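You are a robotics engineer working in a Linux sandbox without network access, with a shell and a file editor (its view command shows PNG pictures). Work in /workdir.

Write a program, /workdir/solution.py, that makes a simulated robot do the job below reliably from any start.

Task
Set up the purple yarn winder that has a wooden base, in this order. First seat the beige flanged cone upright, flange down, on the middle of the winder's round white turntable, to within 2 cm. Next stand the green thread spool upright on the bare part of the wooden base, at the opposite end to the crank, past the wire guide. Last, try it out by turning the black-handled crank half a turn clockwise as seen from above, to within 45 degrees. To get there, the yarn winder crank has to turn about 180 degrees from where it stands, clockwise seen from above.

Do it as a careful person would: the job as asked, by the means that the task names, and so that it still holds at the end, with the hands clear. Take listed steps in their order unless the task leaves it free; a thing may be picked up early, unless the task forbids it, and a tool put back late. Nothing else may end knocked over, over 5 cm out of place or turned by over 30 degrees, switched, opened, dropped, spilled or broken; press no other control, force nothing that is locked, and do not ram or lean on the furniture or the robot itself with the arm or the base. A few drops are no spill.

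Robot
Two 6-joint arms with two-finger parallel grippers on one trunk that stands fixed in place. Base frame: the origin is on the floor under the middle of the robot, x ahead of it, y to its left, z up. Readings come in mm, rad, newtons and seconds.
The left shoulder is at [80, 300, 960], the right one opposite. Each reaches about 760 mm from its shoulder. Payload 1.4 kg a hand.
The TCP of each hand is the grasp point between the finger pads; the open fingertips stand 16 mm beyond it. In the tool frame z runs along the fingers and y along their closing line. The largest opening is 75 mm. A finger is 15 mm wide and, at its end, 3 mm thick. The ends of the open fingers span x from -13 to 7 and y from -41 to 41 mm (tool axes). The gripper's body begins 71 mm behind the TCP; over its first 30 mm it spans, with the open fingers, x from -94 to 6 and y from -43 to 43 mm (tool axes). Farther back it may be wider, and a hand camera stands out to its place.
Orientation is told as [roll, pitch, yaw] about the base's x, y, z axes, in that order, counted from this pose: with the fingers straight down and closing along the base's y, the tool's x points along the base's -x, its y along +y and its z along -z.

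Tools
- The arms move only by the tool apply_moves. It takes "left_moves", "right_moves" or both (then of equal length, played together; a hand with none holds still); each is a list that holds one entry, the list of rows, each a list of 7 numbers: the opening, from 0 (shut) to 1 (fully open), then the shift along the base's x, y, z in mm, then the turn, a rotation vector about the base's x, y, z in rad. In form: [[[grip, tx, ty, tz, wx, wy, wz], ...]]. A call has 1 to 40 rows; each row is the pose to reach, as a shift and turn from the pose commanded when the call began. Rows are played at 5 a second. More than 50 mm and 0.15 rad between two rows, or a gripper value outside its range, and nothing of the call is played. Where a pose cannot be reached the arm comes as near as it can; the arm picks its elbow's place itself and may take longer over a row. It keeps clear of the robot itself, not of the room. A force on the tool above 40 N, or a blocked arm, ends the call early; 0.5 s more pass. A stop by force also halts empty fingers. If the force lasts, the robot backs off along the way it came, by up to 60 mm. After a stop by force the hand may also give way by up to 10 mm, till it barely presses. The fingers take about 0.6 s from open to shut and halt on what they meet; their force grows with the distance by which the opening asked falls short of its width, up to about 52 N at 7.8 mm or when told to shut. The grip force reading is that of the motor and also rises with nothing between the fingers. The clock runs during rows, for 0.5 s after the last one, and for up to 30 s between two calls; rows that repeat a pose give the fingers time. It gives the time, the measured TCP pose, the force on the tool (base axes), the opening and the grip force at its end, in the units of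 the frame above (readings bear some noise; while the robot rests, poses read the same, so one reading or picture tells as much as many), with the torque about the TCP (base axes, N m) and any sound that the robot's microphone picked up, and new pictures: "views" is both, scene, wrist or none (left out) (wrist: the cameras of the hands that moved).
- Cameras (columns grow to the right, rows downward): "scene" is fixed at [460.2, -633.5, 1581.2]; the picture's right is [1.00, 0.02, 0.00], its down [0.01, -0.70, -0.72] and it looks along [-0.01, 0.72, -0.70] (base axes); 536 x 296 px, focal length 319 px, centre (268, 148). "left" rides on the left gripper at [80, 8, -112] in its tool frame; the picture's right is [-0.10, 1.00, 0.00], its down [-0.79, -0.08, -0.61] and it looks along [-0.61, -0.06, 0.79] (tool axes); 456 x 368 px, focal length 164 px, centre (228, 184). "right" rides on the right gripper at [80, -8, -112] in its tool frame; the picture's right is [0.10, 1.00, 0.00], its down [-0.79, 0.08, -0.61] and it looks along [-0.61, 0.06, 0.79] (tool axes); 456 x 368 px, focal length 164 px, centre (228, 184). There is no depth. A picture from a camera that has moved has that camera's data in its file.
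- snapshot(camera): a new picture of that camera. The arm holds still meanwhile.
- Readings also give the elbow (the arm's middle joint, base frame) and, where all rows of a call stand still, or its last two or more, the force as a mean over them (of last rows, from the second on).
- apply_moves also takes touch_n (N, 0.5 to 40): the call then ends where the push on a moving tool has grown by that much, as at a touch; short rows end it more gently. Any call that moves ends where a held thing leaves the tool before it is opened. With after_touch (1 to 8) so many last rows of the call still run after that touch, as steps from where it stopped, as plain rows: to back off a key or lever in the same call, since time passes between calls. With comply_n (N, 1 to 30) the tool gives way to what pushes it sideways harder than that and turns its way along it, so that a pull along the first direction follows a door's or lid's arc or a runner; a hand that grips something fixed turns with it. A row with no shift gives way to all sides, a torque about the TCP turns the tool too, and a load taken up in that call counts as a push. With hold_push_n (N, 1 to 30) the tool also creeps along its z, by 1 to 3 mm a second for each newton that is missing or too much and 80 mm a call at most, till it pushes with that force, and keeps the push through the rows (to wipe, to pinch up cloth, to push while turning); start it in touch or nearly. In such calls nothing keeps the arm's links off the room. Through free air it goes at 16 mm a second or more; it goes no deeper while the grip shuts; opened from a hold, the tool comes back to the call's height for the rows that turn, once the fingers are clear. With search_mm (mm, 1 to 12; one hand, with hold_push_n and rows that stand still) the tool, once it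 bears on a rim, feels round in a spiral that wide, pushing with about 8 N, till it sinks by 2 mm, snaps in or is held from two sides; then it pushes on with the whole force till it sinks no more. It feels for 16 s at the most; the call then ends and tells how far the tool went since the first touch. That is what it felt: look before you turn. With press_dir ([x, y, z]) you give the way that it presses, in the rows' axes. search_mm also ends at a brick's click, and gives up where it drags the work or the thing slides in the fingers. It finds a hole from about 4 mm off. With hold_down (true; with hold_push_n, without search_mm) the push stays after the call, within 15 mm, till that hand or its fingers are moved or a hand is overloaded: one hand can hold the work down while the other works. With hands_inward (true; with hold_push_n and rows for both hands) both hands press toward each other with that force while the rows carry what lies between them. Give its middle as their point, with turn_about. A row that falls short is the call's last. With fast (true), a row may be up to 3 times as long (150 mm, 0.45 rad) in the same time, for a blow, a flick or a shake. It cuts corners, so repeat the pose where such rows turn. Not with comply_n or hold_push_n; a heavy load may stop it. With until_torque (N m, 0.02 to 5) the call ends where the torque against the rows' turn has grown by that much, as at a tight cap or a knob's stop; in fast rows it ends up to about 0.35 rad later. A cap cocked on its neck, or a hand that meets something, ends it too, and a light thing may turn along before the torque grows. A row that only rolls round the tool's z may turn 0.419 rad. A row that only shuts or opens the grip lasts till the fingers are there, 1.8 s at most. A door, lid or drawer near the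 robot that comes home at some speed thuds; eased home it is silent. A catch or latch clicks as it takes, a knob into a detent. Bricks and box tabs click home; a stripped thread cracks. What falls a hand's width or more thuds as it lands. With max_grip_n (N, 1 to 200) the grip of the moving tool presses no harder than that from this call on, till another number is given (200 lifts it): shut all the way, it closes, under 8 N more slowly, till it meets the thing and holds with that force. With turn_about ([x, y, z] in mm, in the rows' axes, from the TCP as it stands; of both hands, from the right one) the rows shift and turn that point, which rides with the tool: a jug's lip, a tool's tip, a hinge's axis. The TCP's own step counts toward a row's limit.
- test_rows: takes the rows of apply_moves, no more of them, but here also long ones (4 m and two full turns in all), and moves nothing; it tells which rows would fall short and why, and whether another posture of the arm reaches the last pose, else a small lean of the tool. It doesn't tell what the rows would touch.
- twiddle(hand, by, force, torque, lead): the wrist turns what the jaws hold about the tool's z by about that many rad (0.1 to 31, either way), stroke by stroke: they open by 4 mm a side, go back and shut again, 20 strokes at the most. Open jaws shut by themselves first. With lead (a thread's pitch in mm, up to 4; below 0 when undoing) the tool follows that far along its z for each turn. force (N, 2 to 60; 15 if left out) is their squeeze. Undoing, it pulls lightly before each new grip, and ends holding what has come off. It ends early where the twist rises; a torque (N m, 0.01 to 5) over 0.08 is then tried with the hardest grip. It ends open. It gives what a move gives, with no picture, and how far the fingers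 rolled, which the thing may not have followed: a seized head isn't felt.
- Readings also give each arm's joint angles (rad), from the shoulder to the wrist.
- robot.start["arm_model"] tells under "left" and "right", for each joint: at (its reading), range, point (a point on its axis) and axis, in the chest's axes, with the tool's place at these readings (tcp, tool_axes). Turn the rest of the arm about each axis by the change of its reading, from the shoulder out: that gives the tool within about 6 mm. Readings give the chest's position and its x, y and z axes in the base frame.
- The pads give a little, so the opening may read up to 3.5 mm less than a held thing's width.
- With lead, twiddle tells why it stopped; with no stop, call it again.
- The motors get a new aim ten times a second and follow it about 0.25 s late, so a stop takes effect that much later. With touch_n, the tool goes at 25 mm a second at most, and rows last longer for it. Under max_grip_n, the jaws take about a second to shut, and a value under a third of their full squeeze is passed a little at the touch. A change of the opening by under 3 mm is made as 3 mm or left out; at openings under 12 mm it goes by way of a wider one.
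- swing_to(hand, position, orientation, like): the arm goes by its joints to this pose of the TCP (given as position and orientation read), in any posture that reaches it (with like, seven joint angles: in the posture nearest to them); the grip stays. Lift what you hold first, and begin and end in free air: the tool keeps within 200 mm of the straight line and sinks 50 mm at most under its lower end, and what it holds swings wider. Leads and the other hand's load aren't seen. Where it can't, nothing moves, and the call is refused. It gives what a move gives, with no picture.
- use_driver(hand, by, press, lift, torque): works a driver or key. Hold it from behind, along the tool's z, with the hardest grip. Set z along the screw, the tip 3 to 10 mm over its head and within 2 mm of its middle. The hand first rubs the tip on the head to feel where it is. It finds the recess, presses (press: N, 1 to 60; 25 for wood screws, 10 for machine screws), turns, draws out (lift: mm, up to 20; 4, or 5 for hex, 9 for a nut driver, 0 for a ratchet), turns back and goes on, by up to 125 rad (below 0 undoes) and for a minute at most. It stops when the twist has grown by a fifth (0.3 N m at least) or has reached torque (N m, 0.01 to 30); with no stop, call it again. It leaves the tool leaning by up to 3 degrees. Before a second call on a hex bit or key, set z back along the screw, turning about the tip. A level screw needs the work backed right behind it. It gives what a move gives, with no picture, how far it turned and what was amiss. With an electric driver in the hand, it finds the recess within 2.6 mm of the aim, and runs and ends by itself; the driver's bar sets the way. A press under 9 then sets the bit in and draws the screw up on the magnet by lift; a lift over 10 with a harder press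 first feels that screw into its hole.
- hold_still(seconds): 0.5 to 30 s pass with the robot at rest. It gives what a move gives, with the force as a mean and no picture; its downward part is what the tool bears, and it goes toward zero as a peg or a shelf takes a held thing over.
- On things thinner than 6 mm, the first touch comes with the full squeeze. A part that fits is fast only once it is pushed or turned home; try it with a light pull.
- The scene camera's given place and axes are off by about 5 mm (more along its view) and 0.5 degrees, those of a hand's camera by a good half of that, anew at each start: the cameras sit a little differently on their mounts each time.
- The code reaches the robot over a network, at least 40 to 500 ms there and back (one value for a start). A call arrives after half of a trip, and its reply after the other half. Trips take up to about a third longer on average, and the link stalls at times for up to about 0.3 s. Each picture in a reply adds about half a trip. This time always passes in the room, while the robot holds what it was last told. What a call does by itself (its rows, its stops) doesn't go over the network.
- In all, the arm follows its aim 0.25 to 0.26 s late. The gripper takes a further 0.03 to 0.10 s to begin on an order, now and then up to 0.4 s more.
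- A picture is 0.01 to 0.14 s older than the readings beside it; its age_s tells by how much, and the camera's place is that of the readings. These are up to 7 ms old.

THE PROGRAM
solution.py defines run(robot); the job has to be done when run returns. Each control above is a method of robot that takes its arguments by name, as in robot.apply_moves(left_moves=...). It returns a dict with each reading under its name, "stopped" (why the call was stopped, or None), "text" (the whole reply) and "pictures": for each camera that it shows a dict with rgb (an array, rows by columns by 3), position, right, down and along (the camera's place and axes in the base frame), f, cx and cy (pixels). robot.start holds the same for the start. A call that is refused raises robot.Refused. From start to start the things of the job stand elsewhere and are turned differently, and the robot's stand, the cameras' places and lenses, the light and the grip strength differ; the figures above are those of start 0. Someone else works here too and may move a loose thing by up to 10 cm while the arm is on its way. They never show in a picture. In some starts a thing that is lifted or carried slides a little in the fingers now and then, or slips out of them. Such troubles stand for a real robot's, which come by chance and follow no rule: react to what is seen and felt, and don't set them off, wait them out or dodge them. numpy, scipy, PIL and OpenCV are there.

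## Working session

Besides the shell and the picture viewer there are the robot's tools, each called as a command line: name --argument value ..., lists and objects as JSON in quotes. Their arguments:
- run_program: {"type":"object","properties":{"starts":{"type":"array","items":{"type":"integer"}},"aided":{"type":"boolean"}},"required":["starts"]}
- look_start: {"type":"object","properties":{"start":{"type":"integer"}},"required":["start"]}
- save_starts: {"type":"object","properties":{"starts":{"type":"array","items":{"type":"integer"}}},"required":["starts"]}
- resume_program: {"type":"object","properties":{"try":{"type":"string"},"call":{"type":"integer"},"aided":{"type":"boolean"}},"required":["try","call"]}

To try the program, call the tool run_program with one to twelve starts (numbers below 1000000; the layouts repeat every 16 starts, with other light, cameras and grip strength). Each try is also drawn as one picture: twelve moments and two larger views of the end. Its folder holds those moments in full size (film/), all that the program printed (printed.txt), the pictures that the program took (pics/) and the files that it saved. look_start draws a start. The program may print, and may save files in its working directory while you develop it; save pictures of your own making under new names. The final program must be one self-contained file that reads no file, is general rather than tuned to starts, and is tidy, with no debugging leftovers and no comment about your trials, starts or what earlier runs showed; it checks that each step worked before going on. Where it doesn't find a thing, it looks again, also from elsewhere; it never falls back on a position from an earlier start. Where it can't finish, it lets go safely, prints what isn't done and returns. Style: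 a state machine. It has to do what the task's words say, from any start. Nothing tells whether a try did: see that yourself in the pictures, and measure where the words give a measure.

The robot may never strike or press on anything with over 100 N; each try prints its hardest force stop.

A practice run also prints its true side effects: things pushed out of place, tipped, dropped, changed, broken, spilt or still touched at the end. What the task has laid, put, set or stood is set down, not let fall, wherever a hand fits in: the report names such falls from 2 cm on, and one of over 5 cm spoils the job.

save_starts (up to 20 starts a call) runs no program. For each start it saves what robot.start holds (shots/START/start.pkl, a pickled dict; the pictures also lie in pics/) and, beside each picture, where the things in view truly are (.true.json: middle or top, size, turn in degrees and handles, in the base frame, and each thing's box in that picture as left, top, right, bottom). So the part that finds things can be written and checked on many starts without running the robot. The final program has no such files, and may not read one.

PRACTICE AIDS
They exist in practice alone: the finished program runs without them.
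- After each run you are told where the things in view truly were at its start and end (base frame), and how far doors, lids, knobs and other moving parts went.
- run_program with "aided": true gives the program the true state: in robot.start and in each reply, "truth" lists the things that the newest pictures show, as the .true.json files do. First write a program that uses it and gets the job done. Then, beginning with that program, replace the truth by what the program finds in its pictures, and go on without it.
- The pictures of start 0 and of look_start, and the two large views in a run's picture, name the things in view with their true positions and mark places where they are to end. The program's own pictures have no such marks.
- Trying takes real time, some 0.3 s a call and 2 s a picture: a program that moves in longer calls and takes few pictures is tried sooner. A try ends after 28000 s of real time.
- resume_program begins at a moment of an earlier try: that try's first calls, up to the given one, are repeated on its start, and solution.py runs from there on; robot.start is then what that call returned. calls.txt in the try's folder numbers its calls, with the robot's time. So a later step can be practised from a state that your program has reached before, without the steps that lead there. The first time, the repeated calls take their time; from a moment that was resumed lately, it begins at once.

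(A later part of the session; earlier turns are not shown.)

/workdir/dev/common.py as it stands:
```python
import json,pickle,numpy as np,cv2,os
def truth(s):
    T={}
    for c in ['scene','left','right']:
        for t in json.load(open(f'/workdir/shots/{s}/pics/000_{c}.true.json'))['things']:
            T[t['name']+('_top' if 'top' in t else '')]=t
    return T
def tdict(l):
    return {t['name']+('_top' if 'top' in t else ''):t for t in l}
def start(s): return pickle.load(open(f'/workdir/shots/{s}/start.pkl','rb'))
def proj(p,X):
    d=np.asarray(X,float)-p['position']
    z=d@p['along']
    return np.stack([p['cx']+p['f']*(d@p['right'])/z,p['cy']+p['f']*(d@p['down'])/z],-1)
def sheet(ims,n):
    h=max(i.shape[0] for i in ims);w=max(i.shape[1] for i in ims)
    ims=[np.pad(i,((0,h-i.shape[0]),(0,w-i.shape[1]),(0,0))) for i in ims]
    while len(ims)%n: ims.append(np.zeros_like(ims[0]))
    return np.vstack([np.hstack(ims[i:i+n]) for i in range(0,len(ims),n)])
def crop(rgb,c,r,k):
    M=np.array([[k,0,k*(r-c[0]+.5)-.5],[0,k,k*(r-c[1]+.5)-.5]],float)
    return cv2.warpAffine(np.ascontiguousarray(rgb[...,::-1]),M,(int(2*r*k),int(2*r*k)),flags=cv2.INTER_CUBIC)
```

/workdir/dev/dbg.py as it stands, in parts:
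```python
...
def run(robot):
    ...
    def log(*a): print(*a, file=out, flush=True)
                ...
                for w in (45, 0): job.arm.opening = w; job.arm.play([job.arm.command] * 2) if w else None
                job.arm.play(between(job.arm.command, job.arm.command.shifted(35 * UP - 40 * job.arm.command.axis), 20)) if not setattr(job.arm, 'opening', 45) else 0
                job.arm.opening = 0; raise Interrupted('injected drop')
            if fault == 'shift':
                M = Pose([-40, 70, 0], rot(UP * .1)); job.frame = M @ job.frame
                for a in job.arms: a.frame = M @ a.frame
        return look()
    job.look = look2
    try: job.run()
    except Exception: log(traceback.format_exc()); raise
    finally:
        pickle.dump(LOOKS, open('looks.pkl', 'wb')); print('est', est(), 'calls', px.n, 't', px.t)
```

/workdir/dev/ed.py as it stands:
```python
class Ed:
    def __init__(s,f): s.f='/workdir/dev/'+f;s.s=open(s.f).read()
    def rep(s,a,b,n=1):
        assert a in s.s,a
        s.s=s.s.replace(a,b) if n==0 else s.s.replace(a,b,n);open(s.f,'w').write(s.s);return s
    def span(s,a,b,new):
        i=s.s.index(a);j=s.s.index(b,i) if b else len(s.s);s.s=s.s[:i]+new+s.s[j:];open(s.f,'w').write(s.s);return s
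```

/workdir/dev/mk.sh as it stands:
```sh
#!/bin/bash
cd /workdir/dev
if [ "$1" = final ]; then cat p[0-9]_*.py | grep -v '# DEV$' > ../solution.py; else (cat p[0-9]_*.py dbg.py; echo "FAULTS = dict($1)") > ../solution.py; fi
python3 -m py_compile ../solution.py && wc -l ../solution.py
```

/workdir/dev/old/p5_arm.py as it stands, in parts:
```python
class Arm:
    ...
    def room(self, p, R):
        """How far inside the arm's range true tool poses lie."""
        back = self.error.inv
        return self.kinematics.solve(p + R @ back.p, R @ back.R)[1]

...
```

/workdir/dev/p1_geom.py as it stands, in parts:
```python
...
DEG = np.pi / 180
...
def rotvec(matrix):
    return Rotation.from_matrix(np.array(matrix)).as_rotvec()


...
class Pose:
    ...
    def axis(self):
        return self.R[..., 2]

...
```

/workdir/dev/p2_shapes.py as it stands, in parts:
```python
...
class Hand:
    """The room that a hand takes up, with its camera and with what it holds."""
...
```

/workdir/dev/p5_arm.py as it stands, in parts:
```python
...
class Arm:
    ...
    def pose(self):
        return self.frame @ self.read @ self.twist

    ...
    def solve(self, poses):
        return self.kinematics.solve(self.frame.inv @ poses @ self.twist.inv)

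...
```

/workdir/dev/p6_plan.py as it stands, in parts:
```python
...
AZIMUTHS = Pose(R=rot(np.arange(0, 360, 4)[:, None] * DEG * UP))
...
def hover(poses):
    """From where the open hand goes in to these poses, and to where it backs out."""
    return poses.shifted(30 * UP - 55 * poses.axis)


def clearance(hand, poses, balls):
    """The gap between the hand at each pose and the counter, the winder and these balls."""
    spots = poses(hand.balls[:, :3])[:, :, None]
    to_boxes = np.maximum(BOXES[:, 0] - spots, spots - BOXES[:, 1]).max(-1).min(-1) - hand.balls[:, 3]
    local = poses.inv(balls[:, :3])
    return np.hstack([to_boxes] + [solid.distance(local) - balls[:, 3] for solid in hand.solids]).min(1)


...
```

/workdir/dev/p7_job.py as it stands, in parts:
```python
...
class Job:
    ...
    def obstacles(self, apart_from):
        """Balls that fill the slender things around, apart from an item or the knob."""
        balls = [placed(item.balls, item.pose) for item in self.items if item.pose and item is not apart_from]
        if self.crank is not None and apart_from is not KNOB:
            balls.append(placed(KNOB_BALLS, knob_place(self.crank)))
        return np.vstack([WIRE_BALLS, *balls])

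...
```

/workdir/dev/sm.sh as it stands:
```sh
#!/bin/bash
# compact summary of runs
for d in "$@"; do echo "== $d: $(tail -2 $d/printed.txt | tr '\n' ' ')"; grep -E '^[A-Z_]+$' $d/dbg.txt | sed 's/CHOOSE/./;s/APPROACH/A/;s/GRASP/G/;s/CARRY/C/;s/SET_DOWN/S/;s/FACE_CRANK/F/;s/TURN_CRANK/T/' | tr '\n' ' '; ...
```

run_program --starts '[200,201,202,203]'

```text
start 200: the program ran to its end; ended at 241 s after 120 calls; force stops 0; side effects: none; picture: runs/016_start200/film.png
truly, at the start (base frame, mm): yarn cone middle [629.0, -213.0, 922.0], turned 3.0 degrees; yarn winder spindle top [652.0, 145.0, 955.0], turned -176.0 degrees; thread spool middle [722.0, -147.0, 915.0], turned 81.0 degrees; yarn winder's yarn stand top [661.0, 20.0, 903.0], turned -176.0 degrees; yarn winder crank middle [615.0, 237.0, 972.0], turned to -0.0 degrees (shut 0.0, open 360.0); tumble dryer start button middle [579.0, -251.0, 768.0], slid to -0.0 (shut 0.0, open 2.0); tumble dryer power button middle [572.0, -146.0, 768.0], slid to -0.0 (shut 0.0, open 2.0); tumble dryer water tank middle [623.0, 196.0, 776.0], slid to 0.0 (shut 0.0, open 200.0); yarn winder middle [653.0, 130.0, 959.0], turned -176.0 degrees; yarn winder spindle middle [652.0, 145.0, 952.0], turned to -0.0 degrees (shut 0.0, open 360.0); tumble dryer program dial middle [553.0, 8.0, 784.0], turned to -0.0 degrees (shut 0.0, open 315.0); washing machine soap drawer middle [697.0, -443.0, 777.0], slid to 0.0 (shut 0.0, open 200.0); stain brush middle [698.0, -509.0, 904.0], turned -86.0 degrees; flannel middle [706.0, 503.0, 890.0], its own corners [[832.0, 646.0, 890.0], [572.0, 631.0, 890.0], [584.0, 369.0, 890.0], [844.0, 383.0, 890.0]], 100% lying open; washing machine program dial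 middle [618.0, -629.0, 784.0], turned to -0.0 degrees (shut 0.0, open 315.0)
truly, at the end (base frame, mm): yarn cone middle [651.0, 149.0, 990.0], turned 50.0 degrees; yarn winder spindle top [652.0, 145.0, 955.0], turned -163.0 degrees; thread spool middle [662.0, 17.0, 931.0], turned 100.0 degrees; yarn winder's yarn stand top [661.0, 20.0, 903.0], turned -176.0 degrees; yarn winder crank middle [676.0, 245.0, 972.0], turned to 173.4 degrees (shut 0.0, open 360.0); stain brush middle [698.0, -509.0, 904.0], turned -86.0 degrees; flannel middle [706.0, 503.0, 890.0], its own corners [[832.0, 646.0, 890.0], [572.0, 631.0, 890.0], [584.0, 369.0, 890.0], [844.0, 383.0, 890.0]], 100% lying open; tumble dryer start button middle [579.0, -251.0, 768.0], slid to -0.0 (shut 0.0, open 2.0); yarn winder spindle middle [652.0, 145.0, 952.0], turned to 346.7 degrees (shut 0.0, open 360.0); yarn winder middle [653.0, 130.0, 959.0], turned -176.0 degrees; washing machine program dial middle [618.0, -629.0, 784.0], turned to -0.0 degrees (shut 0.0, open 315.0); washing machine soap drawer middle [697.0, -443.0, 777.0], slid to 0.0 (shut 0.0, open 200.0); tumble dryer water tank middle [623.0, 196.0, 776.0], slid to 0.0 (shut 0.0, open 200.0); tumble dryer power button middle [572.0, -146.0, 768.0], slid to -0.0 (shut 0.0, open 2.0); sponge middle [709.0, -658.0, 904.0]
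truly, parts that move: yarn winder crank turns from 0 (shut) to 360 (open) degrees: -0 at the start, -1.4 to 173.4 on the way, 173.4 at the end; tumble dryer start button slides from 0 (shut) to 2 (open) mm: -0 at the start, -0 to -0 on the way, -0 at the end; tumble dryer power button slides from 0 (shut) to 2 (open) mm: -0 at the start, -0 to -0 on the way, -0 at the end; tumble dryer water tank slides from 0 (shut) to 200 (open) mm: 0 at the start, 0 to 0 on the way, 0 at the end; yarn winder spindle turns from 0 (shut) to 360 (open) degrees: -0 at the start, -2.7 to 346.7 on the way, 346.7 at the end; tumble dryer program dial turns from 0 (shut) to 315 (open) degrees: -0 at the start, -0 to -0 on the way, -0 at the end; washing machine soap drawer slides from 0 (shut) to 200 (open) mm: 0 at the start, 0 to 0 on the way, 0 at the end; washing machine program dial turns from 0 (shut) to 315 (open) degrees: -0 at the start, -0 to -0 on the way, -0 at the end
The yarn winder is set up and tried out.

start 201: the program ran to its end; ended at 282 s after 167 calls; force stops 0; side effects: none; picture: runs/016_start201/film.png
truly, at the start (base frame, mm): yarn cone middle [620.0, -96.0, 906.0], turned 172.0 degrees; yarn winder spindle top [653.0, 171.0, 939.0], turned -176.0 degrees; thread spool middle [691.0, -211.0, 899.0], turned 55.0 degrees; yarn winder's yarn stand top [662.0, 47.0, 887.0], turned -176.0 degrees; yarn winder crank middle [616.0, 264.0, 955.0], turned to -0.0 degrees (shut 0.0, open 360.0); tumble dryer start button middle [582.0, -225.0, 751.0], slid to -0.0 (shut 0.0, open 2.0); tumble dryer water tank middle [624.0, 223.0, 759.0], slid to 0.0 (shut 0.0, open 200.0); yarn winder middle [654.0, 156.0, 943.0], turned -176.0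 degrees; tumble dryer power button middle [574.0, -120.0, 751.0], slid to -0.0 (shut 0.0, open 2.0); yarn winder spindle middle [653.0, 171.0, 936.0], turned to -0.0 degrees (shut 0.0, open 360.0); tumble dryer program dial middle [555.0, 34.0, 767.0], turned to -0.0 degrees (shut 0.0, open 315.0); washing machine soap drawer middle [699.0, -416.0, 760.0], slid to 0.0 (shut 0.0, open 200.0); stain brush middle [701.0, -482.0, 888.0], turned -86.0 degrees; flannel middle [706.0, 530.0, 874.0], its own corners [[832.0, 673.0, 874.0], [572.0, 658.0, 874.0], [584.0, 395.0, 874.0], [844.0, 410.0, 874.0]], 100% lying open; washing machine program dial middle [621.0, -603.0, 767.0], turned to -0.0 degrees (shut 0.0, open 315.0)
truly, at the end (base frame, mm): yarn cone middle [650.0, 171.0, 974.0], turned 174.0 degrees; yarn winder spindle top [653.0, 171.0, 939.0], turned -170.0 degrees; thread spool middle [658.0, 44.0, 915.0], turned 84.0 degrees; yarn winder's yarn stand top [662.0, 46.0, 887.0], turned -176.0 degrees; yarn winder crank middle [676.0, 269.0, 955.0], turned to 177.4 degrees (shut 0.0, open 360.0); stain brush middle [701.0, -482.0, 888.0], turned -86.0 degrees; yarn winder spindle middle [653.0, 171.0, 936.0], turned to 354.8 degrees (shut 0.0, open 360.0); yarn winder middle [654.0, 156.0, 943.0], turned -176.0 degrees; flannel middle [706.0, 530.0, 874.0], its own corners [[832.0, 673.0, 874.0], [572.0, 658.0, 874.0], [584.0, 395.0, 874.0], [844.0, 410.0, 874.0]], 100% lying open; tumble dryer start button middle [582.0, -225.0, 751.0], slid to -0.0 (shut 0.0, open 2.0); tumble dryer water tank middle [624.0, 223.0, 759.0], slid to 0.0 (shut 0.0, open 200.0); washing machine program dial middle [621.0, -603.0, 767.0], turned to -0.0 degrees (shut 0.0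, open 315.0); sponge middle [712.0, -632.0, 887.0]
truly, parts that move: yarn winder crank turns from 0 (shut) to 360 (open) degrees: -0 at the start, -0 to 177.4 on the way, 177.4 at the end; tumble dryer start button slides from 0 (shut) to 2 (open) mm: -0 at the start, -0 to -0 on the way, -0 at the end; tumble dryer water tank slides from 0 (shut) to 200 (open) mm: 0 at the start, 0 to 0 on the way, 0 at the end; tumble dryer power button slides from 0 (shut) to 2 (open) mm: -0 at the start, -0 to -0 on the way, -0 at the end; yarn winder spindle turns from 0 (shut) to 360 (open) degrees: -0 at the start, -0 to 354.8 on the way, 354.8 at the end; tumble dryer program dial turns from 0 (shut) to 315 (open) degrees: -0 at the start, -0 to -0 on the way, -0 at the end; washing machine soap drawer slides from 0 (shut) to 200 (open) mm: 0 at the start, 0 to 0 on the way, 0 at the end; washing machine program dial turns from 0 (shut) to 315 (open) degrees: -0 at the start, -0 to -0 on the way, -0 at the end
The yarn winder is set up and tried out.

start 202: the program ran to its end; ended at 179 s after 100 calls; force stops 0; side effects: none; picture: runs/016_start202/film.png
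truly, at the start (base frame, mm): yarn cone middle [552.0, -148.0, 923.0], turned 109.0 degrees; yarn winder spindle top [660.0, 93.0, 956.0], turned 177.0 degrees; thread spool middle [746.0, -298.0, 916.0], turned 21.0 degrees; yarn winder's yarn stand top [654.0, -32.0, 904.0], turned 177.0 degrees; yarn winder crank middle [634.0, 190.0, 972.0], turned to -0.0 degrees (shut 0.0, open 360.0); tumble dryer start button middle [543.0, -264.0, 768.0], slid to -0.0 (shut 0.0, open 2.0); tumble dryer power button middle [547.0, -159.0, 768.0], slid to -0.0 (shut 0.0, open 2.0); tumble dryer water tank middle [638.0, 176.0, 776.0], slid to 0.0 (shut 0.0, open 200.0); washing machine soap drawer middle [636.0, -468.0, 777.0], slid to 0.0 (shut 0.0, open 200.0); stain brush middle [630.0, -533.0, 905.0], turned -93.0 degrees; yarn winder middle [659.0, 78.0, 960.0], turned 177.0 degrees; yarn winder spindle middle [660.0, 93.0, 953.0], turned to -0.0 degrees (shut 0.0, open 360.0); tumble dryer program dial middle [547.0, -4.0, 784.0], turned to -0.0 degrees (shut 0.0, open 315.0); washing machine program dial middle [536.0, -644.0, 784.0], turned to -0.0 degrees (shut 0.0, open 315.0); flannel middle [757.0, 471.0, 891.0], its own corners [[899.0, 598.0, 891.0], [639.0, 614.0, 891.0], [620.0, 352.0, 891.0], [879.0, 335.0, 891.0]], 100% lying open; sponge middle [623.0, -683.0, 904.0]
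truly, at the end (base frame, mm): yarn cone middle [660.0, 94.0, 991.0], turned 151.0 degrees; yarn winder spindle top [660.0, 93.0, 956.0], turned -149.0 degrees; thread spool middle [650.0, -35.0, 932.0], turned 62.0 degrees; yarn winder's yarn stand top [654.0, -32.0, 904.0], turned 177.0 degrees; yarn winder crank middle [694.0, 196.0, 972.0], turned to 163.0 degrees (shut 0.0, open 360.0); stain brush middle [630.0, -533.0, 905.0], turned -93.0 degrees; tumble dryer start button middle [543.0, -264.0, 768.0], slid to -0.0 (shut 0.0, open 2.0); washing machine soap drawer middle [636.0, -468.0, 777.0], slid to 0.0 (shut 0.0, open 200.0); washing machine program dial middle [536.0, -644.0, 784.0], turned to -0.0 degrees (shut 0.0, open 315.0); sponge middle [623.0, -683.0, 904.0]; tumble dryer power button middle [547.0, -159.0, 768.0], slid to -0.0 (shut 0.0, open 2.0); flannel middle [757.0, 471.0, 891.0], its own corners [[899.0, 598.0, 891.0], [639.0, 614.0, 891.0], [620.0, 352.0, 891.0], [879.0, 335.0, 891.0]], 100% lying open
truly, parts that move: yarn winder crank turns from 0 (shut) to 360 (open) degrees: -0 at the start, -0.1 to 163 on the way, 163 at the end; tumble dryer start button slides from 0 (shut) to 2 (open) mm: -0 at the start, -0 to -0 on the way, -0 at the end; tumble dryer power button slides from 0 (shut) to 2 (open) mm: -0 at the start, -0 to -0 on the way, -0 at the end; tumble dryer water tank slides from 0 (shut) to 200 (open) mm: 0 at the start, 0 to 0 on the way, 0 at the end; washing machine soap drawer slides from 0 (shut) to 200 (open) mm: 0 at the start, 0 to 0 on the way, 0 at the end; yarn winder spindle turns from 0 (shut) to 360 (open) degrees: -0 at the start, -0.1 to 326 on the way, 326 at the end; tumble dryer program dial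 turns from 0 (shut) to 315 (open) degrees: -0 at the start, -0 to -0 on the way, -0 at the end; washing machine program dial turns from 0 (shut) to 315 (open) degrees: -0 at the start, -0 to -0 on the way, -0 at the end
The yarn winder is set up and tried out.

start 203: the program ran to its end; ended at 271 s after 182 calls; force stops 0; side effects: none; picture: runs/016_start203/film.png
truly, at the start (base frame, mm): yarn cone middle [613.0, -285.0, 912.0], turned 170.0 degrees; yarn winder spindle top [697.0, 110.0, 945.0], turned 180.0 degrees; thread spool middle [725.0, -105.0, 905.0], turned 27.0 degrees; yarn winder's yarn stand top [696.0, -15.0, 893.0], turned 180.0 degrees; yarn winder crank middle [667.0, 205.0, 962.0], turned to -0.0 degrees (shut 0.0, open 360.0); tumble dryer start button middle [593.0, -265.0, 758.0], slid to -0.0 (shut 0.0, open 2.0); tumble dryer power button middle [594.0, -160.0, 758.0], slid to -0.0 (shut 0.0, open 2.0); tumble dryer water tank middle [671.0, 178.0, 766.0], slid to 0.0 (shut 0.0, open 200.0); yarn winder middle [696.0, 95.0, 949.0], turned 180.0 degrees; washing machine soap drawer middle [695.0, -465.0, 767.0], slid to 0.0 (shut 0.0, open 200.0); yarn winder spindle middle [697.0, 110.0, 942.0], turned to -0.0 degrees (shut 0.0, open 360.0); tumble dryer program dial middle [587.0, -5.0, 774.0], turned to -0.0 degrees (shut 0.0, open 315.0); stain brush middle [691.0, -531.0, 894.0], turned -90.0 degrees; washing machine program dial middle [602.0, -645.0, 774.0], turned to -0.0 degrees (shut 0.0, open 315.0); flannel middle [778.0, 477.0, 880.0], its own corners [[915.0, 610.0, 880.0], [656.0, 615.0, 880.0], [646.0, 353.0, 880.0], [906.0, 347.0, 880.0]], 100% lying open
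truly, at the end (base frame, mm): yarn cone middle [698.0, 111.0, 980.0], turned -140.0 degrees; yarn winder spindle top [697.0, 110.0, 945.0], turned -178.0 degrees; thread spool middle [692.0, -17.0, 921.0], turned 33.0 degrees; yarn winder's yarn stand top [696.0, -15.0, 893.0], turned 179.0 degrees; yarn winder crank middle [729.0, 206.0, 962.0], turned to 178.5 degrees (shut 0.0, open 360.0); stain brush middle [691.0, -531.0, 894.0], turned -90.0 degrees; tumble dryer start button middle [593.0, -265.0, 758.0], slid to -0.0 (shut 0.0, open 2.0); washing machine program dial middle [602.0, -645.0, 774.0], turned to -0.0 degrees (shut 0.0, open 315.0); washing machine soap drawer middle [695.0, -465.0, 767.0], slid to 0.0 (shut 0.0, open 200.0)
truly, parts that move: yarn winder crank turns from 0 (shut) to 360 (open) degrees: -0 at the start, -0 to 178.5 on the way, 178.5 at the end; tumble dryer start button slides from 0 (shut) to 2 (open) mm: -0 at the start, -0 to -0 on the way, -0 at the end; tumble dryer power button slides from 0 (shut) to 2 (open) mm: -0 at the start, -0 to -0 on the way, -0 at the end; tumble dryer water tank slides from 0 (shut) to 200 (open) mm: 0 at the start, 0 to 0 on the way, 0 at the end; washing machine soap drawer slides from 0 (shut) to 200 (open) mm: 0 at the start, 0 to 0 on the way, 0 at the end; yarn winder spindle turns from 0 (shut) to 360 (open) degrees: -0 at the start, -0 to 357 on the way, 357 at the end; tumble dryer program dial turns from 0 (shut) to 315 (open) degrees: -0 at the start, -0 to -0 on the way, -0 at the end; washing machine program dial turns from 0 (shut) to 315 (open) degrees: -0 at the start, -0 to -0 on the way, -0 at the end
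The yarn winder is set up and tried out.
```

```bash
cd /workdir/runs && ls 016_start201 016_start201/pics | head -12; cat 016_start201/pics/$(ls 016_start201/pics | grep json | sed -n 5p) | head -c 400; cat > ../dev/strip.py <<'E'
import sys,glob,cv2,numpy as np
sys.path.insert(0,'/workdir/dev')
from common import sheet
ims=[]
for f in sorted(glob.glob(f'/workdir/runs/{sys.argv[1]}/pics/*.png')):
    n=f.split('/')[-1][:-4]
    if n.startswith('000'): continue
    im=cv2.imread(f);im=cv2.resize(im if 'scene' in n else im[::-1,::-1],(171,138),interpolation=cv2.INTER_AREA)
    cv2.putText(im,n[:5],(3,12),0,.42,(0,255,255),1);ims.append(im)
cv2.imwrite('/workdir/dev/v.png',sheet(ims,9))
E
python3 ../dev/strip.py 016_start201
```

```text
016_start201:
calls.txt
film
film.png
pics
printed.txt
solution.py

016_start201/pics:
000_left.json
000_left.png
000_right.json
{"position": [745.6, -528.5, 1609.6], "right": [0.9144, 0.4048, 0.0], "down": [0.2904, -0.6561, -0.6965], "along": [-0.2819, 0.6369, -0.7175], "f": 320.1, "cx": 268.0, "cy": 148.0, "age_s": 0.043}
```

View /workdir/dev/v.png

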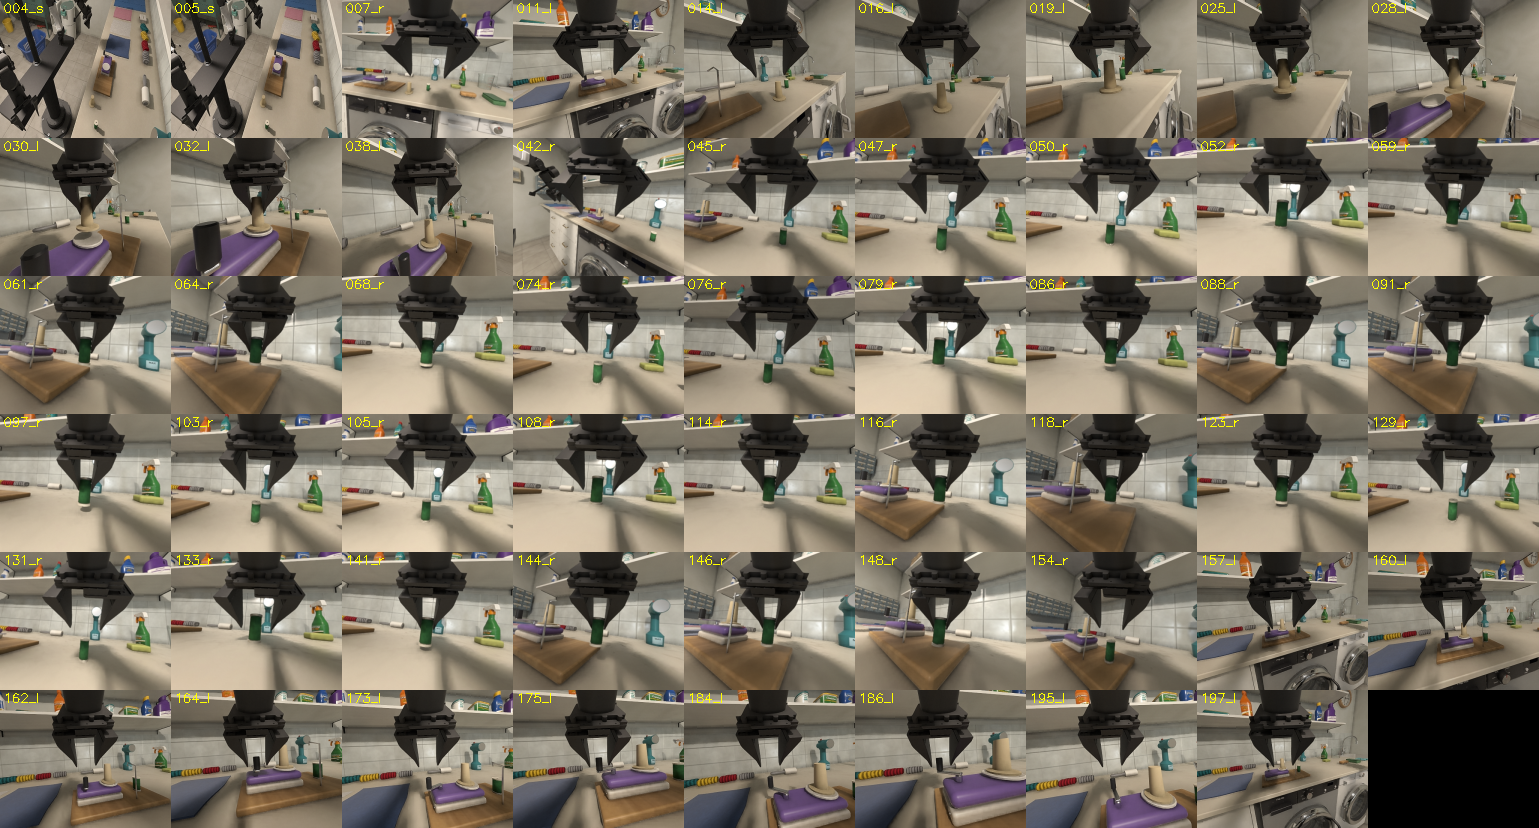

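```bash
cd /workdir/dev && python3 - <<'E'
from ed import Ed
d=Ed('dbg.py')
d.rep("    try: job.run()","""    rp = job.release_pose
    def rp2():
        P = job.place @ AZIMUTHS @ job.hold.inv; room = job.arm.solve(P)[1]; k = room.argmax()
        log('    release', job.place.p, f"best room {room[k]:.0f} hover {job.arm.solve(hover(P))[1][k]:.0f} gap {clearance(Hand(50, job.arm.mount), P[k:k + 1], job.obstacles(job.item))[0]:.0f} twist", rotvec(job.arm.twist.R) / DEG, 'foot', job.arm.foot)
        return rp()
    job.release_pose = rp2
    pg = plan_grasp
    def pg2(arm, item, place, balls):
        g = pg(arm, item, place, balls)
        if g:
            h = item.pose.inv @ g
            log('    plan', h.p, f"tilt {np.arccos(-h.axis[2]) / DEG:.0f} room {arm.solve(g)[1]:.0f} put {arm.solve(place @ AZIMUTHS @ h)[1].max():.0f} twist", rotvec(arm.twist.R) / DEG, 'foot', arm.foot)
        return g
    globals()['plan_grasp'] = pg2
    try: job.run()""")
E
./mk.sh
```

```text
1298 ../solution.py
```

run_program --starts '[201,203]' --aided true

```text
start 201: the program ran to its end; ended at 231 s after 129 calls; force stops 0; side effects: none; picture: runs/017_start201/film.png
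truly, at the start (base frame, mm): yarn cone middle [620.0, -96.0, 906.0], turned 172.0 degrees; yarn winder spindle top [653.0, 171.0, 939.0], turned -176.0 degrees; thread spool middle [691.0, -211.0, 899.0], turned 55.0 degrees; yarn winder's yarn stand top [662.0, 47.0, 887.0], turned -176.0 degrees; yarn winder crank middle [616.0, 264.0, 955.0], turned to -0.0 degrees (shut 0.0, open 360.0); tumble dryer start button middle [582.0, -225.0, 751.0], slid to -0.0 (shut 0.0, open 2.0); tumble dryer water tank middle [624.0, 223.0, 759.0], slid to 0.0 (shut 0.0, open 200.0); yarn winder middle [654.0, 156.0, 943.0], turned -176.0 degrees; tumble dryer power button middle [574.0, -120.0, 751.0], slid to -0.0 (shut 0.0, open 2.0); yarn winder spindle middle [653.0, 171.0, 936.0], turned to -0.0 degrees (shut 0.0, open 360.0); tumble dryer program dial middle [555.0, 34.0, 767.0], turned to -0.0 degrees (shut 0.0, open 315.0); washing machine soap drawer middle [699.0, -416.0, 760.0], slid to 0.0 (shut 0.0, open 200.0); stain brush middle [701.0, -482.0, 888.0], turned -86.0 degrees; flannel middle [706.0, 530.0, 874.0], its own corners [[832.0, 673.0, 874.0], [572.0, 658.0, 874.0], [584.0, 395.0, 874.0], [844.0, 410.0, 874.0]], 100% lying open; washing machine program dial middle [621.0, -603.0, 767.0], turned to -0.0 degrees (shut 0.0, open 315.0)
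truly, at the end (base frame, mm): yarn cone middle [653.0, 171.0, 974.0], turned -166.0 degrees; yarn winder spindle top [652.0, 171.0, 939.0], turned -165.0 degrees; thread spool middle [658.0, 46.0, 915.0], turned 83.0 degrees; yarn winder's yarn stand top [662.0, 46.0, 887.0], turned -176.0 degrees; yarn winder crank middle [675.0, 270.0, 955.0], turned to 174.9 degrees (shut 0.0, open 360.0); stain brush middle [701.0, -482.0, 888.0], turned -86.0 degrees; yarn winder spindle middle [652.0, 171.0, 936.0], turned to 349.7 degrees (shut 0.0, open 360.0); yarn winder middle [653.0, 156.0, 943.0], turned -176.0 degrees; flannel middle [706.0, 530.0, 874.0], its own corners [[832.0, 673.0, 874.0], [572.0, 658.0, 874.0], [584.0, 395.0, 874.0], [844.0, 410.0, 874.0]], 100% lying open; tumble dryer start button middle [582.0, -225.0, 751.0], slid to -0.0 (shut 0.0, open 2.0); tumble dryer water tank middle [624.0, 223.0, 759.0], slid to 0.0 (shut 0.0, open 200.0); washing machine program dial middle [621.0, -603.0, 767.0], turned to -0.0 degrees (shut 0.0, open 315.0); sponge middle [712.0, -632.0, 887.0]; washing machine soap drawer middle [699.0, -416.0, 760.0], slid to 0.0 (shut 0.0, open 200.0)
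truly, parts that move: yarn winder crank turns from 0 (shut) to 360 (open) degrees: -0 at the start, -0.1 to 174.9 on the way, 174.9 at the end; tumble dryer start button slides from 0 (shut) to 2 (open) mm: -0 at the start, -0 to -0 on the way, -0 at the end; tumble dryer water tank slides from 0 (shut) to 200 (open) mm: 0 at the start, 0 to 0 on the way, 0 at the end; tumble dryer power button slides from 0 (shut) to 2 (open) mm: -0 at the start, -0 to -0 on the way, -0 at the end; yarn winder spindle turns from 0 (shut) to 360 (open) degrees: -0 at the start, -0.3 to 265.4 on the way, 265.4 at the end; tumble dryer program dial turns from 0 (shut) to 315 (open) degrees: -0 at the start, -0 to -0 on the way, -0 at the end; washing machine soap drawer slides from 0 (shut) to 200 (open) mm: 0 at the start, 0 to 0 on the way, 0 at the end; washing machine program dial turns from 0 (shut) to 315 (open) degrees: -0 at the start, -0 to -0 on the way, -0 at the end
The yarn winder is set up and tried out.
est [ 1. 15. 68.]t0 [   1. -106.   16.]t0 cr174 calls 129 t 231.2

start 203: the program ran to its end; ended at 247 s after 151 calls; force stops 0; side effects: none; picture: runs/017_start203/film.png
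truly, at the start (base frame, mm): yarn cone middle [613.0, -285.0, 912.0], turned 170.0 degrees; yarn winder spindle top [697.0, 110.0, 945.0], turned 180.0 degrees; thread spool middle [725.0, -105.0, 905.0], turned 27.0 degrees; yarn winder's yarn stand top [696.0, -15.0, 893.0], turned 180.0 degrees; yarn winder crank middle [667.0, 205.0, 962.0], turned to -0.0 degrees (shut 0.0, open 360.0); tumble dryer start button middle [593.0, -265.0, 758.0], slid to -0.0 (shut 0.0, open 2.0); tumble dryer power button middle [594.0, -160.0, 758.0], slid to -0.0 (shut 0.0, open 2.0); tumble dryer water tank middle [671.0, 178.0, 766.0], slid to 0.0 (shut 0.0, open 200.0); yarn winder middle [696.0, 95.0, 949.0], turned 180.0 degrees; washing machine soap drawer middle [695.0, -465.0, 767.0], slid to 0.0 (shut 0.0, open 200.0); yarn winder spindle middle [697.0, 110.0, 942.0], turned to -0.0 degrees (shut 0.0, open 360.0); tumble dryer program dial middle [587.0, -5.0, 774.0], turned to -0.0 degrees (shut 0.0, open 315.0); stain brush middle [691.0, -531.0, 894.0], turned -90.0 degrees; washing machine program dial middle [602.0, -645.0, 774.0], turned to -0.0 degrees (shut 0.0, open 315.0); flannel middle [778.0, 477.0, 880.0], its own corners [[915.0, 610.0, 880.0], [656.0, 615.0, 880.0], [646.0, 353.0, 880.0], [906.0, 347.0, 880.0]], 100% lying open
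truly, at the end (base frame, mm): yarn cone middle [695.0, 112.0, 980.0], turned -126.0 degrees; yarn winder spindle top [696.0, 110.0, 945.0], turned -175.0 degrees; thread spool middle [690.0, -21.0, 921.0], turned 38.0 degrees; yarn winder's yarn stand top [695.0, -15.0, 893.0], turned 180.0 degrees; yarn winder crank middle [728.0, 206.0, 962.0], turned to 177.2 degrees (shut 0.0, open 360.0); stain brush middle [691.0, -531.0, 894.0], turned -90.0 degrees; tumble dryer start button middle [593.0, -265.0, 758.0], slid to -0.0 (shut 0.0, open 2.0); washing machine program dial middle [602.0, -645.0, 774.0], turned to -0.0 degrees (shut 0.0, open 315.0); washing machine soap drawer middle [695.0, -465.0, 767.0], slid to 0.0 (shut 0.0, open 200.0)
truly, parts that move: yarn winder crank turns from 0 (shut) to 360 (open) degrees: -0 at the start, -0 to 177.2 on the way, 177.2 at the end; tumble dryer start button slides from 0 (shut) to 2 (open) mm: -0 at the start, -0 to -0 on the way, -0 at the end; tumble dryer power button slides from 0 (shut) to 2 (open) mm: -0 at the start, -0 to -0 on the way, -0 at the end; tumble dryer water tank slides from 0 (shut) to 200 (open) mm: 0 at the start, 0 to 0 on the way, 0 at the end; washing machine soap drawer slides from 0 (shut) to 200 (open) mm: 0 at the start, 0 to 0 on the way, 0 at the end; yarn winder spindle turns from 0 (shut) to 360 (open) degrees: -0 at the start, -0 to 272.5 on the way, 272.3 at the end; tumble dryer program dial turns from 0 (shut) to 315 (open) degrees: -0 at the start, -0 to -0 on the way, -0 at the end; washing machine program dial turns from 0 (shut) to 315 (open) degrees: -0 at the start, -0 to -0 on the way, -0 at the end
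The yarn winder is set up and tried out.
est [-1. 17. 68.]t0 [   0. -113.   16.]t0 cr176 calls 151 t 247.1
```

```bash
cd /workdir/runs; ../dev/sm.sh 017_* | cut -c1-200; for s in 201 203; do grep -E ' plan | release |^SET_DOWN|hold \[' 017_start$s/dbg.txt | sed -E 's/ +/ /g; s/.*hold \[/ hold [/; s/tilt([0-9]+) foot.*/t\1/' | cut -c1-120 | awk '/-114/{f++} {a[NR]=$0; if(f==1&&!n)n=NR} END{for(i=n-3;i<n+9;i++)print a[i]}'; done
```

```text
== 017_start201: The yarn winder is set up and tried out. est [ 1. 15. 68.]t0 [   1. -106.   16.]t0 cr174 calls 129 t 231.2 
SURVEY SEARCH . A . A G C S . A G C S . A G C S . F T T T . REVIEW 
0
== 017_start203: The yarn winder is set up and tried out. est [-1. 17. 68.]t0 [   0. -113.   16.]t0 cr176 calls 151 t 247.1 
SURVEY SEARCH . A G C S . A . A G C S . A G C S . A G C S . F T T T . REVIEW 
0
 plan [-5.8 -0.4 43.9] tilt 60 room 68 put 11 twist [ 0.8 -0.8 -1.1] foot [-635.7 -411.1 54. ]
 plan [-5.8 -0.4 43.9] tilt 60 room 64 put 8 twist [ 0.4 -0.7 -1.3] foot [-638.1 -412.4 54.5]
 hold [-3.1 -1. 48.4] t58
 release [ 0. -114. 16.] best room -5 hover 20 gap 13 twist [ 0.7 -0.8 -0.9] foot [-639.2 -417. 52. ]
 hold [-3.7 -1. 48.4] t59
 hold [-3.3 -0.9 48.3] t58
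SET_DOWN
 release [ 0. -114. 16.] best room 5 hover 29 gap 13 twist [ 0.8 -0.2 -1.7] foot [-630.7 -412.2 52.2]
 hold [-2.5 -0.8 48.1] t57



 plan [-5.6 -1.6 43.9] tilt 60 room 13 put 6 twist [-0.7 -1.3 -0.9] foot [-640.7 -406.3 49.4]
 plan [-9. -2.6 49.6] tilt 62 room 16 put 14 twist [-0.4 -0.7 -1.6] foot [-642.5 -406.9 50.2]
 hold [-9.3 -3. 49.2] t60
 release [ 0. -114. 16.] best room 6 hover 32 gap 17 twist [ 0.5 -1.7 -1.3] foot [-645.2 -403.7 44.5]
 hold [-9.2 -3. 49.1] t60
SET_DOWN
 release [ 0. -114. 16.] best room 9 hover 34 gap 16 twist [-0.1 -1.3 -1.4] foot [-638.3 -408.1 43.6]
 hold [-7.9 -2.6 48.8] t59
```

```bash
cd /workdir/dev && ls -la && cat mk.sh && cat p6_plan.py
```

```text
total 22576
drwxr-xr-x 3 agent agent     4096 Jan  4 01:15 .
drwxr-xr-x 8 agent agent     4096 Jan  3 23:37 ..
-rw-r--r-- 1 agent agent 10649404 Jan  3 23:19 calib.pkl
-rw-r--r-- 1 agent agent     3199 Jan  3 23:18 calib.py
-rw-r--r-- 1 agent agent     3544 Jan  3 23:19 calib2.py
-rw-r--r-- 1 agent agent     1074 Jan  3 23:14 common.py
-rw-r--r-- 1 agent agent     5849 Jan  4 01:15 dbg.py
-rw-r--r-- 1 agent agent      363 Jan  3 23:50 ed.py
-rw-r--r-- 1 agent agent     1945 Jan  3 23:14 ex1.py
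-rw-r--r-- 1 agent agent     1367 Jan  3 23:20 ex2.py
-rw-r--r-- 1 agent agent     1905 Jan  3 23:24 ex3.py
-rw-r--r-- 1 agent agent      842 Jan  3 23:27 ex4.py
-rw-r--r-- 1 agent agent     1500 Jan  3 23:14 exlib.py
-rw-r--r-- 1 agent agent    54950 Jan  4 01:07 final_v1.py
-rwxr-xr-x 1 agent agent      525 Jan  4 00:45 holds.sh
-rw-r--r-- 1 agent agent     2403 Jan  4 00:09 hs.py
-rw-r--r-- 1 agent agent     1901 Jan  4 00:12 lib.py
-rwxr-xr-x 1 agent agent      245 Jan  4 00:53 mk.sh
drwxr-xr-x 2 agent agent     4096 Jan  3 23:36 old
-rw-r--r-- 1 agent agent     4238 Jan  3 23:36 p1_geom.py
-rw-r--r-- 1 agent agent     4516 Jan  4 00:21 p2_shapes.py
-rw-r--r-- 1 agent agent    14604 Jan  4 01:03 p3_vis.py
-rw-r--r-- 1 agent agent     3336 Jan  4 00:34 p4_kin.py
-rw-r--r-- 1 agent agent     5085 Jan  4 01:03 p5_arm.py
-rw-r--r-- 1 agent agent     6513 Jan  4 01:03 p6_plan.py
-rw-r--r-- 1 agent agent    16910 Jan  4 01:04 p7_job.py
-rw-r--r-- 1 agent agent  2704275 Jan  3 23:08 sc0.png
-rw-r--r-- 1 agent agent  2545244 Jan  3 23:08 sc1.png
-rw-r--r-- 1 agent agent  2555657 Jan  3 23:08 sc2.png
-rw-r--r-- 1 agent agent  2481656 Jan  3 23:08 sc3.png
-rwxr-xr-x 1 agent agent      335 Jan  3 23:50 sm.sh
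-rw-r--r-- 1 agent agent      462 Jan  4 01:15 strip.py
-rw-r--r-- 1 agent agent      982 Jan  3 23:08 summ.py
-rw-r--r-- 1 agent agent     1211 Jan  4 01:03 t_hold.py
-rw-r--r-- 1 agent agent     1252 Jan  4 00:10 t_looks.py
-rw-r--r-- 1 agent agent     1440 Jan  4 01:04 t_plan.py
-rw-r--r-- 1 agent agent     1099 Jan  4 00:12 t_scene.py
-rw-r--r-- 1 agent agent  1935172 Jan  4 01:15 v.png
-rw-r--r-- 1 agent agent      853 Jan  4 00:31 z.py
#!/bin/bash
cd /workdir/dev
if [ "$1" = final ]; then cat p[0-9]_*.py | grep -v '# DEV$' > ../solution.py; else (cat p[0-9]_*.py dbg.py; echo "FAULTS = dict($1)") > ../solution.py; fi
python3 -m py_compile ../solution.py && wc -l ../solution.py
# ---------------------------------------------------------------- planning

TAKE_OPENING, RELEASE_OPENING, KNOB_OPENING = 66, 50, 44
ITEM_SQUEEZE, KNOB_SQUEEZE = 18, 1.5
LIFT = 20
KNOB_WIDTH, KNOB_GRIP_HEIGHT = 16, 105
CRANK_LAG = 22 * DEG  # by which the crank trails the aim of the soft arm
AZIMUTHS = Pose(R=rot(np.arange(0, 360, 4)[:, None] * DEG * UP))


def shortfall(value, wanted, scale):
    return (np.maximum(wanted - value, 0) / scale) ** 2


def hover(poses):
    """From where the open hand goes in to these poses, and to where it backs out."""
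    return poses.shifted(30 * UP - 55 * poses.axis)


def clearance(hand, poses, balls):
    """The gap between the hand at each pose and the counter, the winder and these balls."""
    spots = poses(hand.balls[:, :3])[:, :, None]
    to_boxes = np.maximum(BOXES[:, 0] - spots, spots - BOXES[:, 1]).max(-1).min(-1) - hand.balls[:, 3]
    local = poses.inv(balls[:, :3])
    return np.hstack([to_boxes] + [solid.distance(local) - balls[:, 3] for solid in hand.solids]).min(1)


def pose_costs(arm, opening, poses, balls):
    """How awkward each pose is for the arm to work at: infinite if out of reach or blocked."""
    joints, room = arm.solve(poses)
    reached = (room > -8) & (arm.solve(hover(poses))[1] > -8)
    hand, near = Hand(opening, arm.mount), poses[reached]
    gap = np.minimum.reduce([clearance(hand, near.shifted(part * (hover(near).p - near.p)), balls)
                             for part in (0, 0.4, 1)])
    costs = np.full(room.shape, np.inf)
    costs[reached] = np.where(gap > -4, shortfall(gap, 24, 8) + shortfall(gap, 13, 2), np.inf)
    wrist_strain = (joints[..., 4] / 0.7) ** 2 + (joints[..., 5] / 1.5) ** 2
    return costs + shortfall(room, 15, 8) + shortfall(room, 3, 1) + wrist_strain


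def grasps(item):
    """Tool poses in the item's frame that hold it across its axis, with the cost of each."""
    tilt, short = grid(np.arange(24, 73, 2) * DEG, [0, 4, 8, 11]).T
    on_axis = Pose((item.grip_height + short[:, None]) * UP, aim(0, tilt))
    return on_axis @ Pose(-PAD - short[:, None] * UP), ((tilt - 45 * DEG) / 0.45) ** 2 + (short / 4) ** 2


def best_azimuths(arm, opening, place, holds, balls):
    """For each way to hold an item at a place: the best tool pose round its axis, and its cost."""
    poses = place @ AZIMUTHS @ holds[:, None]
    costs = pose_costs(arm, opening, poses, balls)
    return poses[np.arange(len(costs)), costs.argmin(1)], costs.min(1)


def relay_places(known_spots, balls):
    """Free places on the counter, between the winder and the spots where things have stood."""
    ground = np.vstack([corners(*BASE_BOX), *known_spots])[:, :2]
    planes = ConvexHull(ground).equations
    spots = grid(np.arange(-110, 120, 28), [-290, -245, -205, 205, 245, 290], [0])
    inside = (spots[:, :2] @ planes[:, :2].T + planes[:, 2]).max(1) < 5
    free = (norm(spots[:, None, :2] - balls[:, :2]) - balls[:, 3]).min(1) > 55
    return [Pose(spot) for spot in spots[inside & free]]


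def plan_transfer(arms, item, relays, balls):
    """The arm that is to take the item now and the place to bring it to, or None.

    The place is the item's goal, or else a relay place from which the goal is within reach.
    """
    holds, hold_costs = grasps(item)

    def costs(place, opening):
        return np.array([best_azimuths(arm, opening, place, holds, balls)[1] for arm in arms])

    take = costs(item.pose, TAKE_OPENING) + hold_costs
    put = costs(Pose(item.goal), RELEASE_OPENING)
    options = [((take + put).min(1), Pose(item.goal))]
    detour = 3 + 3 * item.moves
    if options[0][0].min() > take.min() + put.min() + detour:
        for place in (place for place in relays if norm(place.p - item.pose.p) > 20):
            there = costs(place, TAKE_OPENING)
            options.append(((take + there).min(1) + (there + put + hold_costs).min() + detour, place))
    by_arm, place = min(options, key=lambda option: option[0].min())
    item.options = options  # DEV
    return (arms[by_arm.argmin()], place) if np.isfinite(by_arm.min()) else None


def plan_grasp(arm, item, place, balls):
    """The tool pose at which to take the item so that it can be put at the place, or None."""
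    holds, costs = grasps(item)
    poses, take = best_azimuths(arm, TAKE_OPENING, item.pose, holds, balls)
    costs = costs + take + best_azimuths(arm, RELEASE_OPENING, place, holds, balls)[1]
    return poses[costs.argmin()] if np.isfinite(costs.min()) else None


def plan_stroke(arms, angles, balls):
    """The arm, and its tool pose in the knob's frame, to lead the knob through these angles."""
    heading, tilt = grid(np.arange(0, 360, 5) * DEG, np.arange(35, 76, 5) * DEG).T
    holds = Pose(KNOB_GRIP_HEIGHT * UP, aim(heading, tilt)) @ Pose(-PAD)
    poses = knob_place(angles) @ holds[:, None]
    costs = np.array([pose_costs(arm, KNOB_OPENING, poses, balls).max(1) for arm in arms])
    costs += ((tilt - 50 * DEG) / 0.3) ** 2
    which, hold = np.unravel_index(costs.argmin(), costs.shape)
    return (arms[which], holds[hold]) if np.isfinite(costs.min()) else None


def plan_route(arm, hand, goal, balls, low):
    """Tool poses from here to the goal, bent inward and upward so as to keep clear of things.

    With low, the way keeps near the surface, as suits a thing that is being carried.
    """
    start = arm.pose
    count = len(between(start, goal, 20))

    def poses_at(cells):
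        line = start.toward(goal, cells[:, :1] / count)
        return line.shifted(15 * cells[:, 1:2] * unit((arm.foot - line.p) * [1, 1, 0]) + 12 * cells[:, 2:] * UP)

    cells = grid(np.arange(count + 1), np.arange(-3, 11), np.arange(-5, 13))
    poses = poses_at(cells)
    price = (1 + shortfall(clearance(hand, poses, balls), 22 if low else 40, 3 if low else 6)
             + shortfall(arm.solve(poses)[1], 2, 2))
    if low:
        price += (poses.p - on_surface(poses.p))[:, 2] / 40
    a, b = cKDTree(cells).query_pairs(1.8, output_type="ndarray").T
    lengths = (norm(poses.p[a] - poses.p[b]) + 5 * norm(cells[a] - cells[b])) * (price[a] + price[b])
    first, last = (norm(cells - [k, 0, 0]).argmin() for k in (0, count))
    _, onward = dijkstra(coo_matrix((lengths, (a, b)), (len(cells),) * 2).tocsr(), directed=False,
                         indices=last, return_predecessors=True)
    way = [first]
    while way[-1] != last:
        way.append(onward[way[-1]])
    way = cells[way]
    way[1:-1] = (way[:-2] + way[1:-1] + way[2:]) / 3
    return list(poses_at(way[1:]))
```

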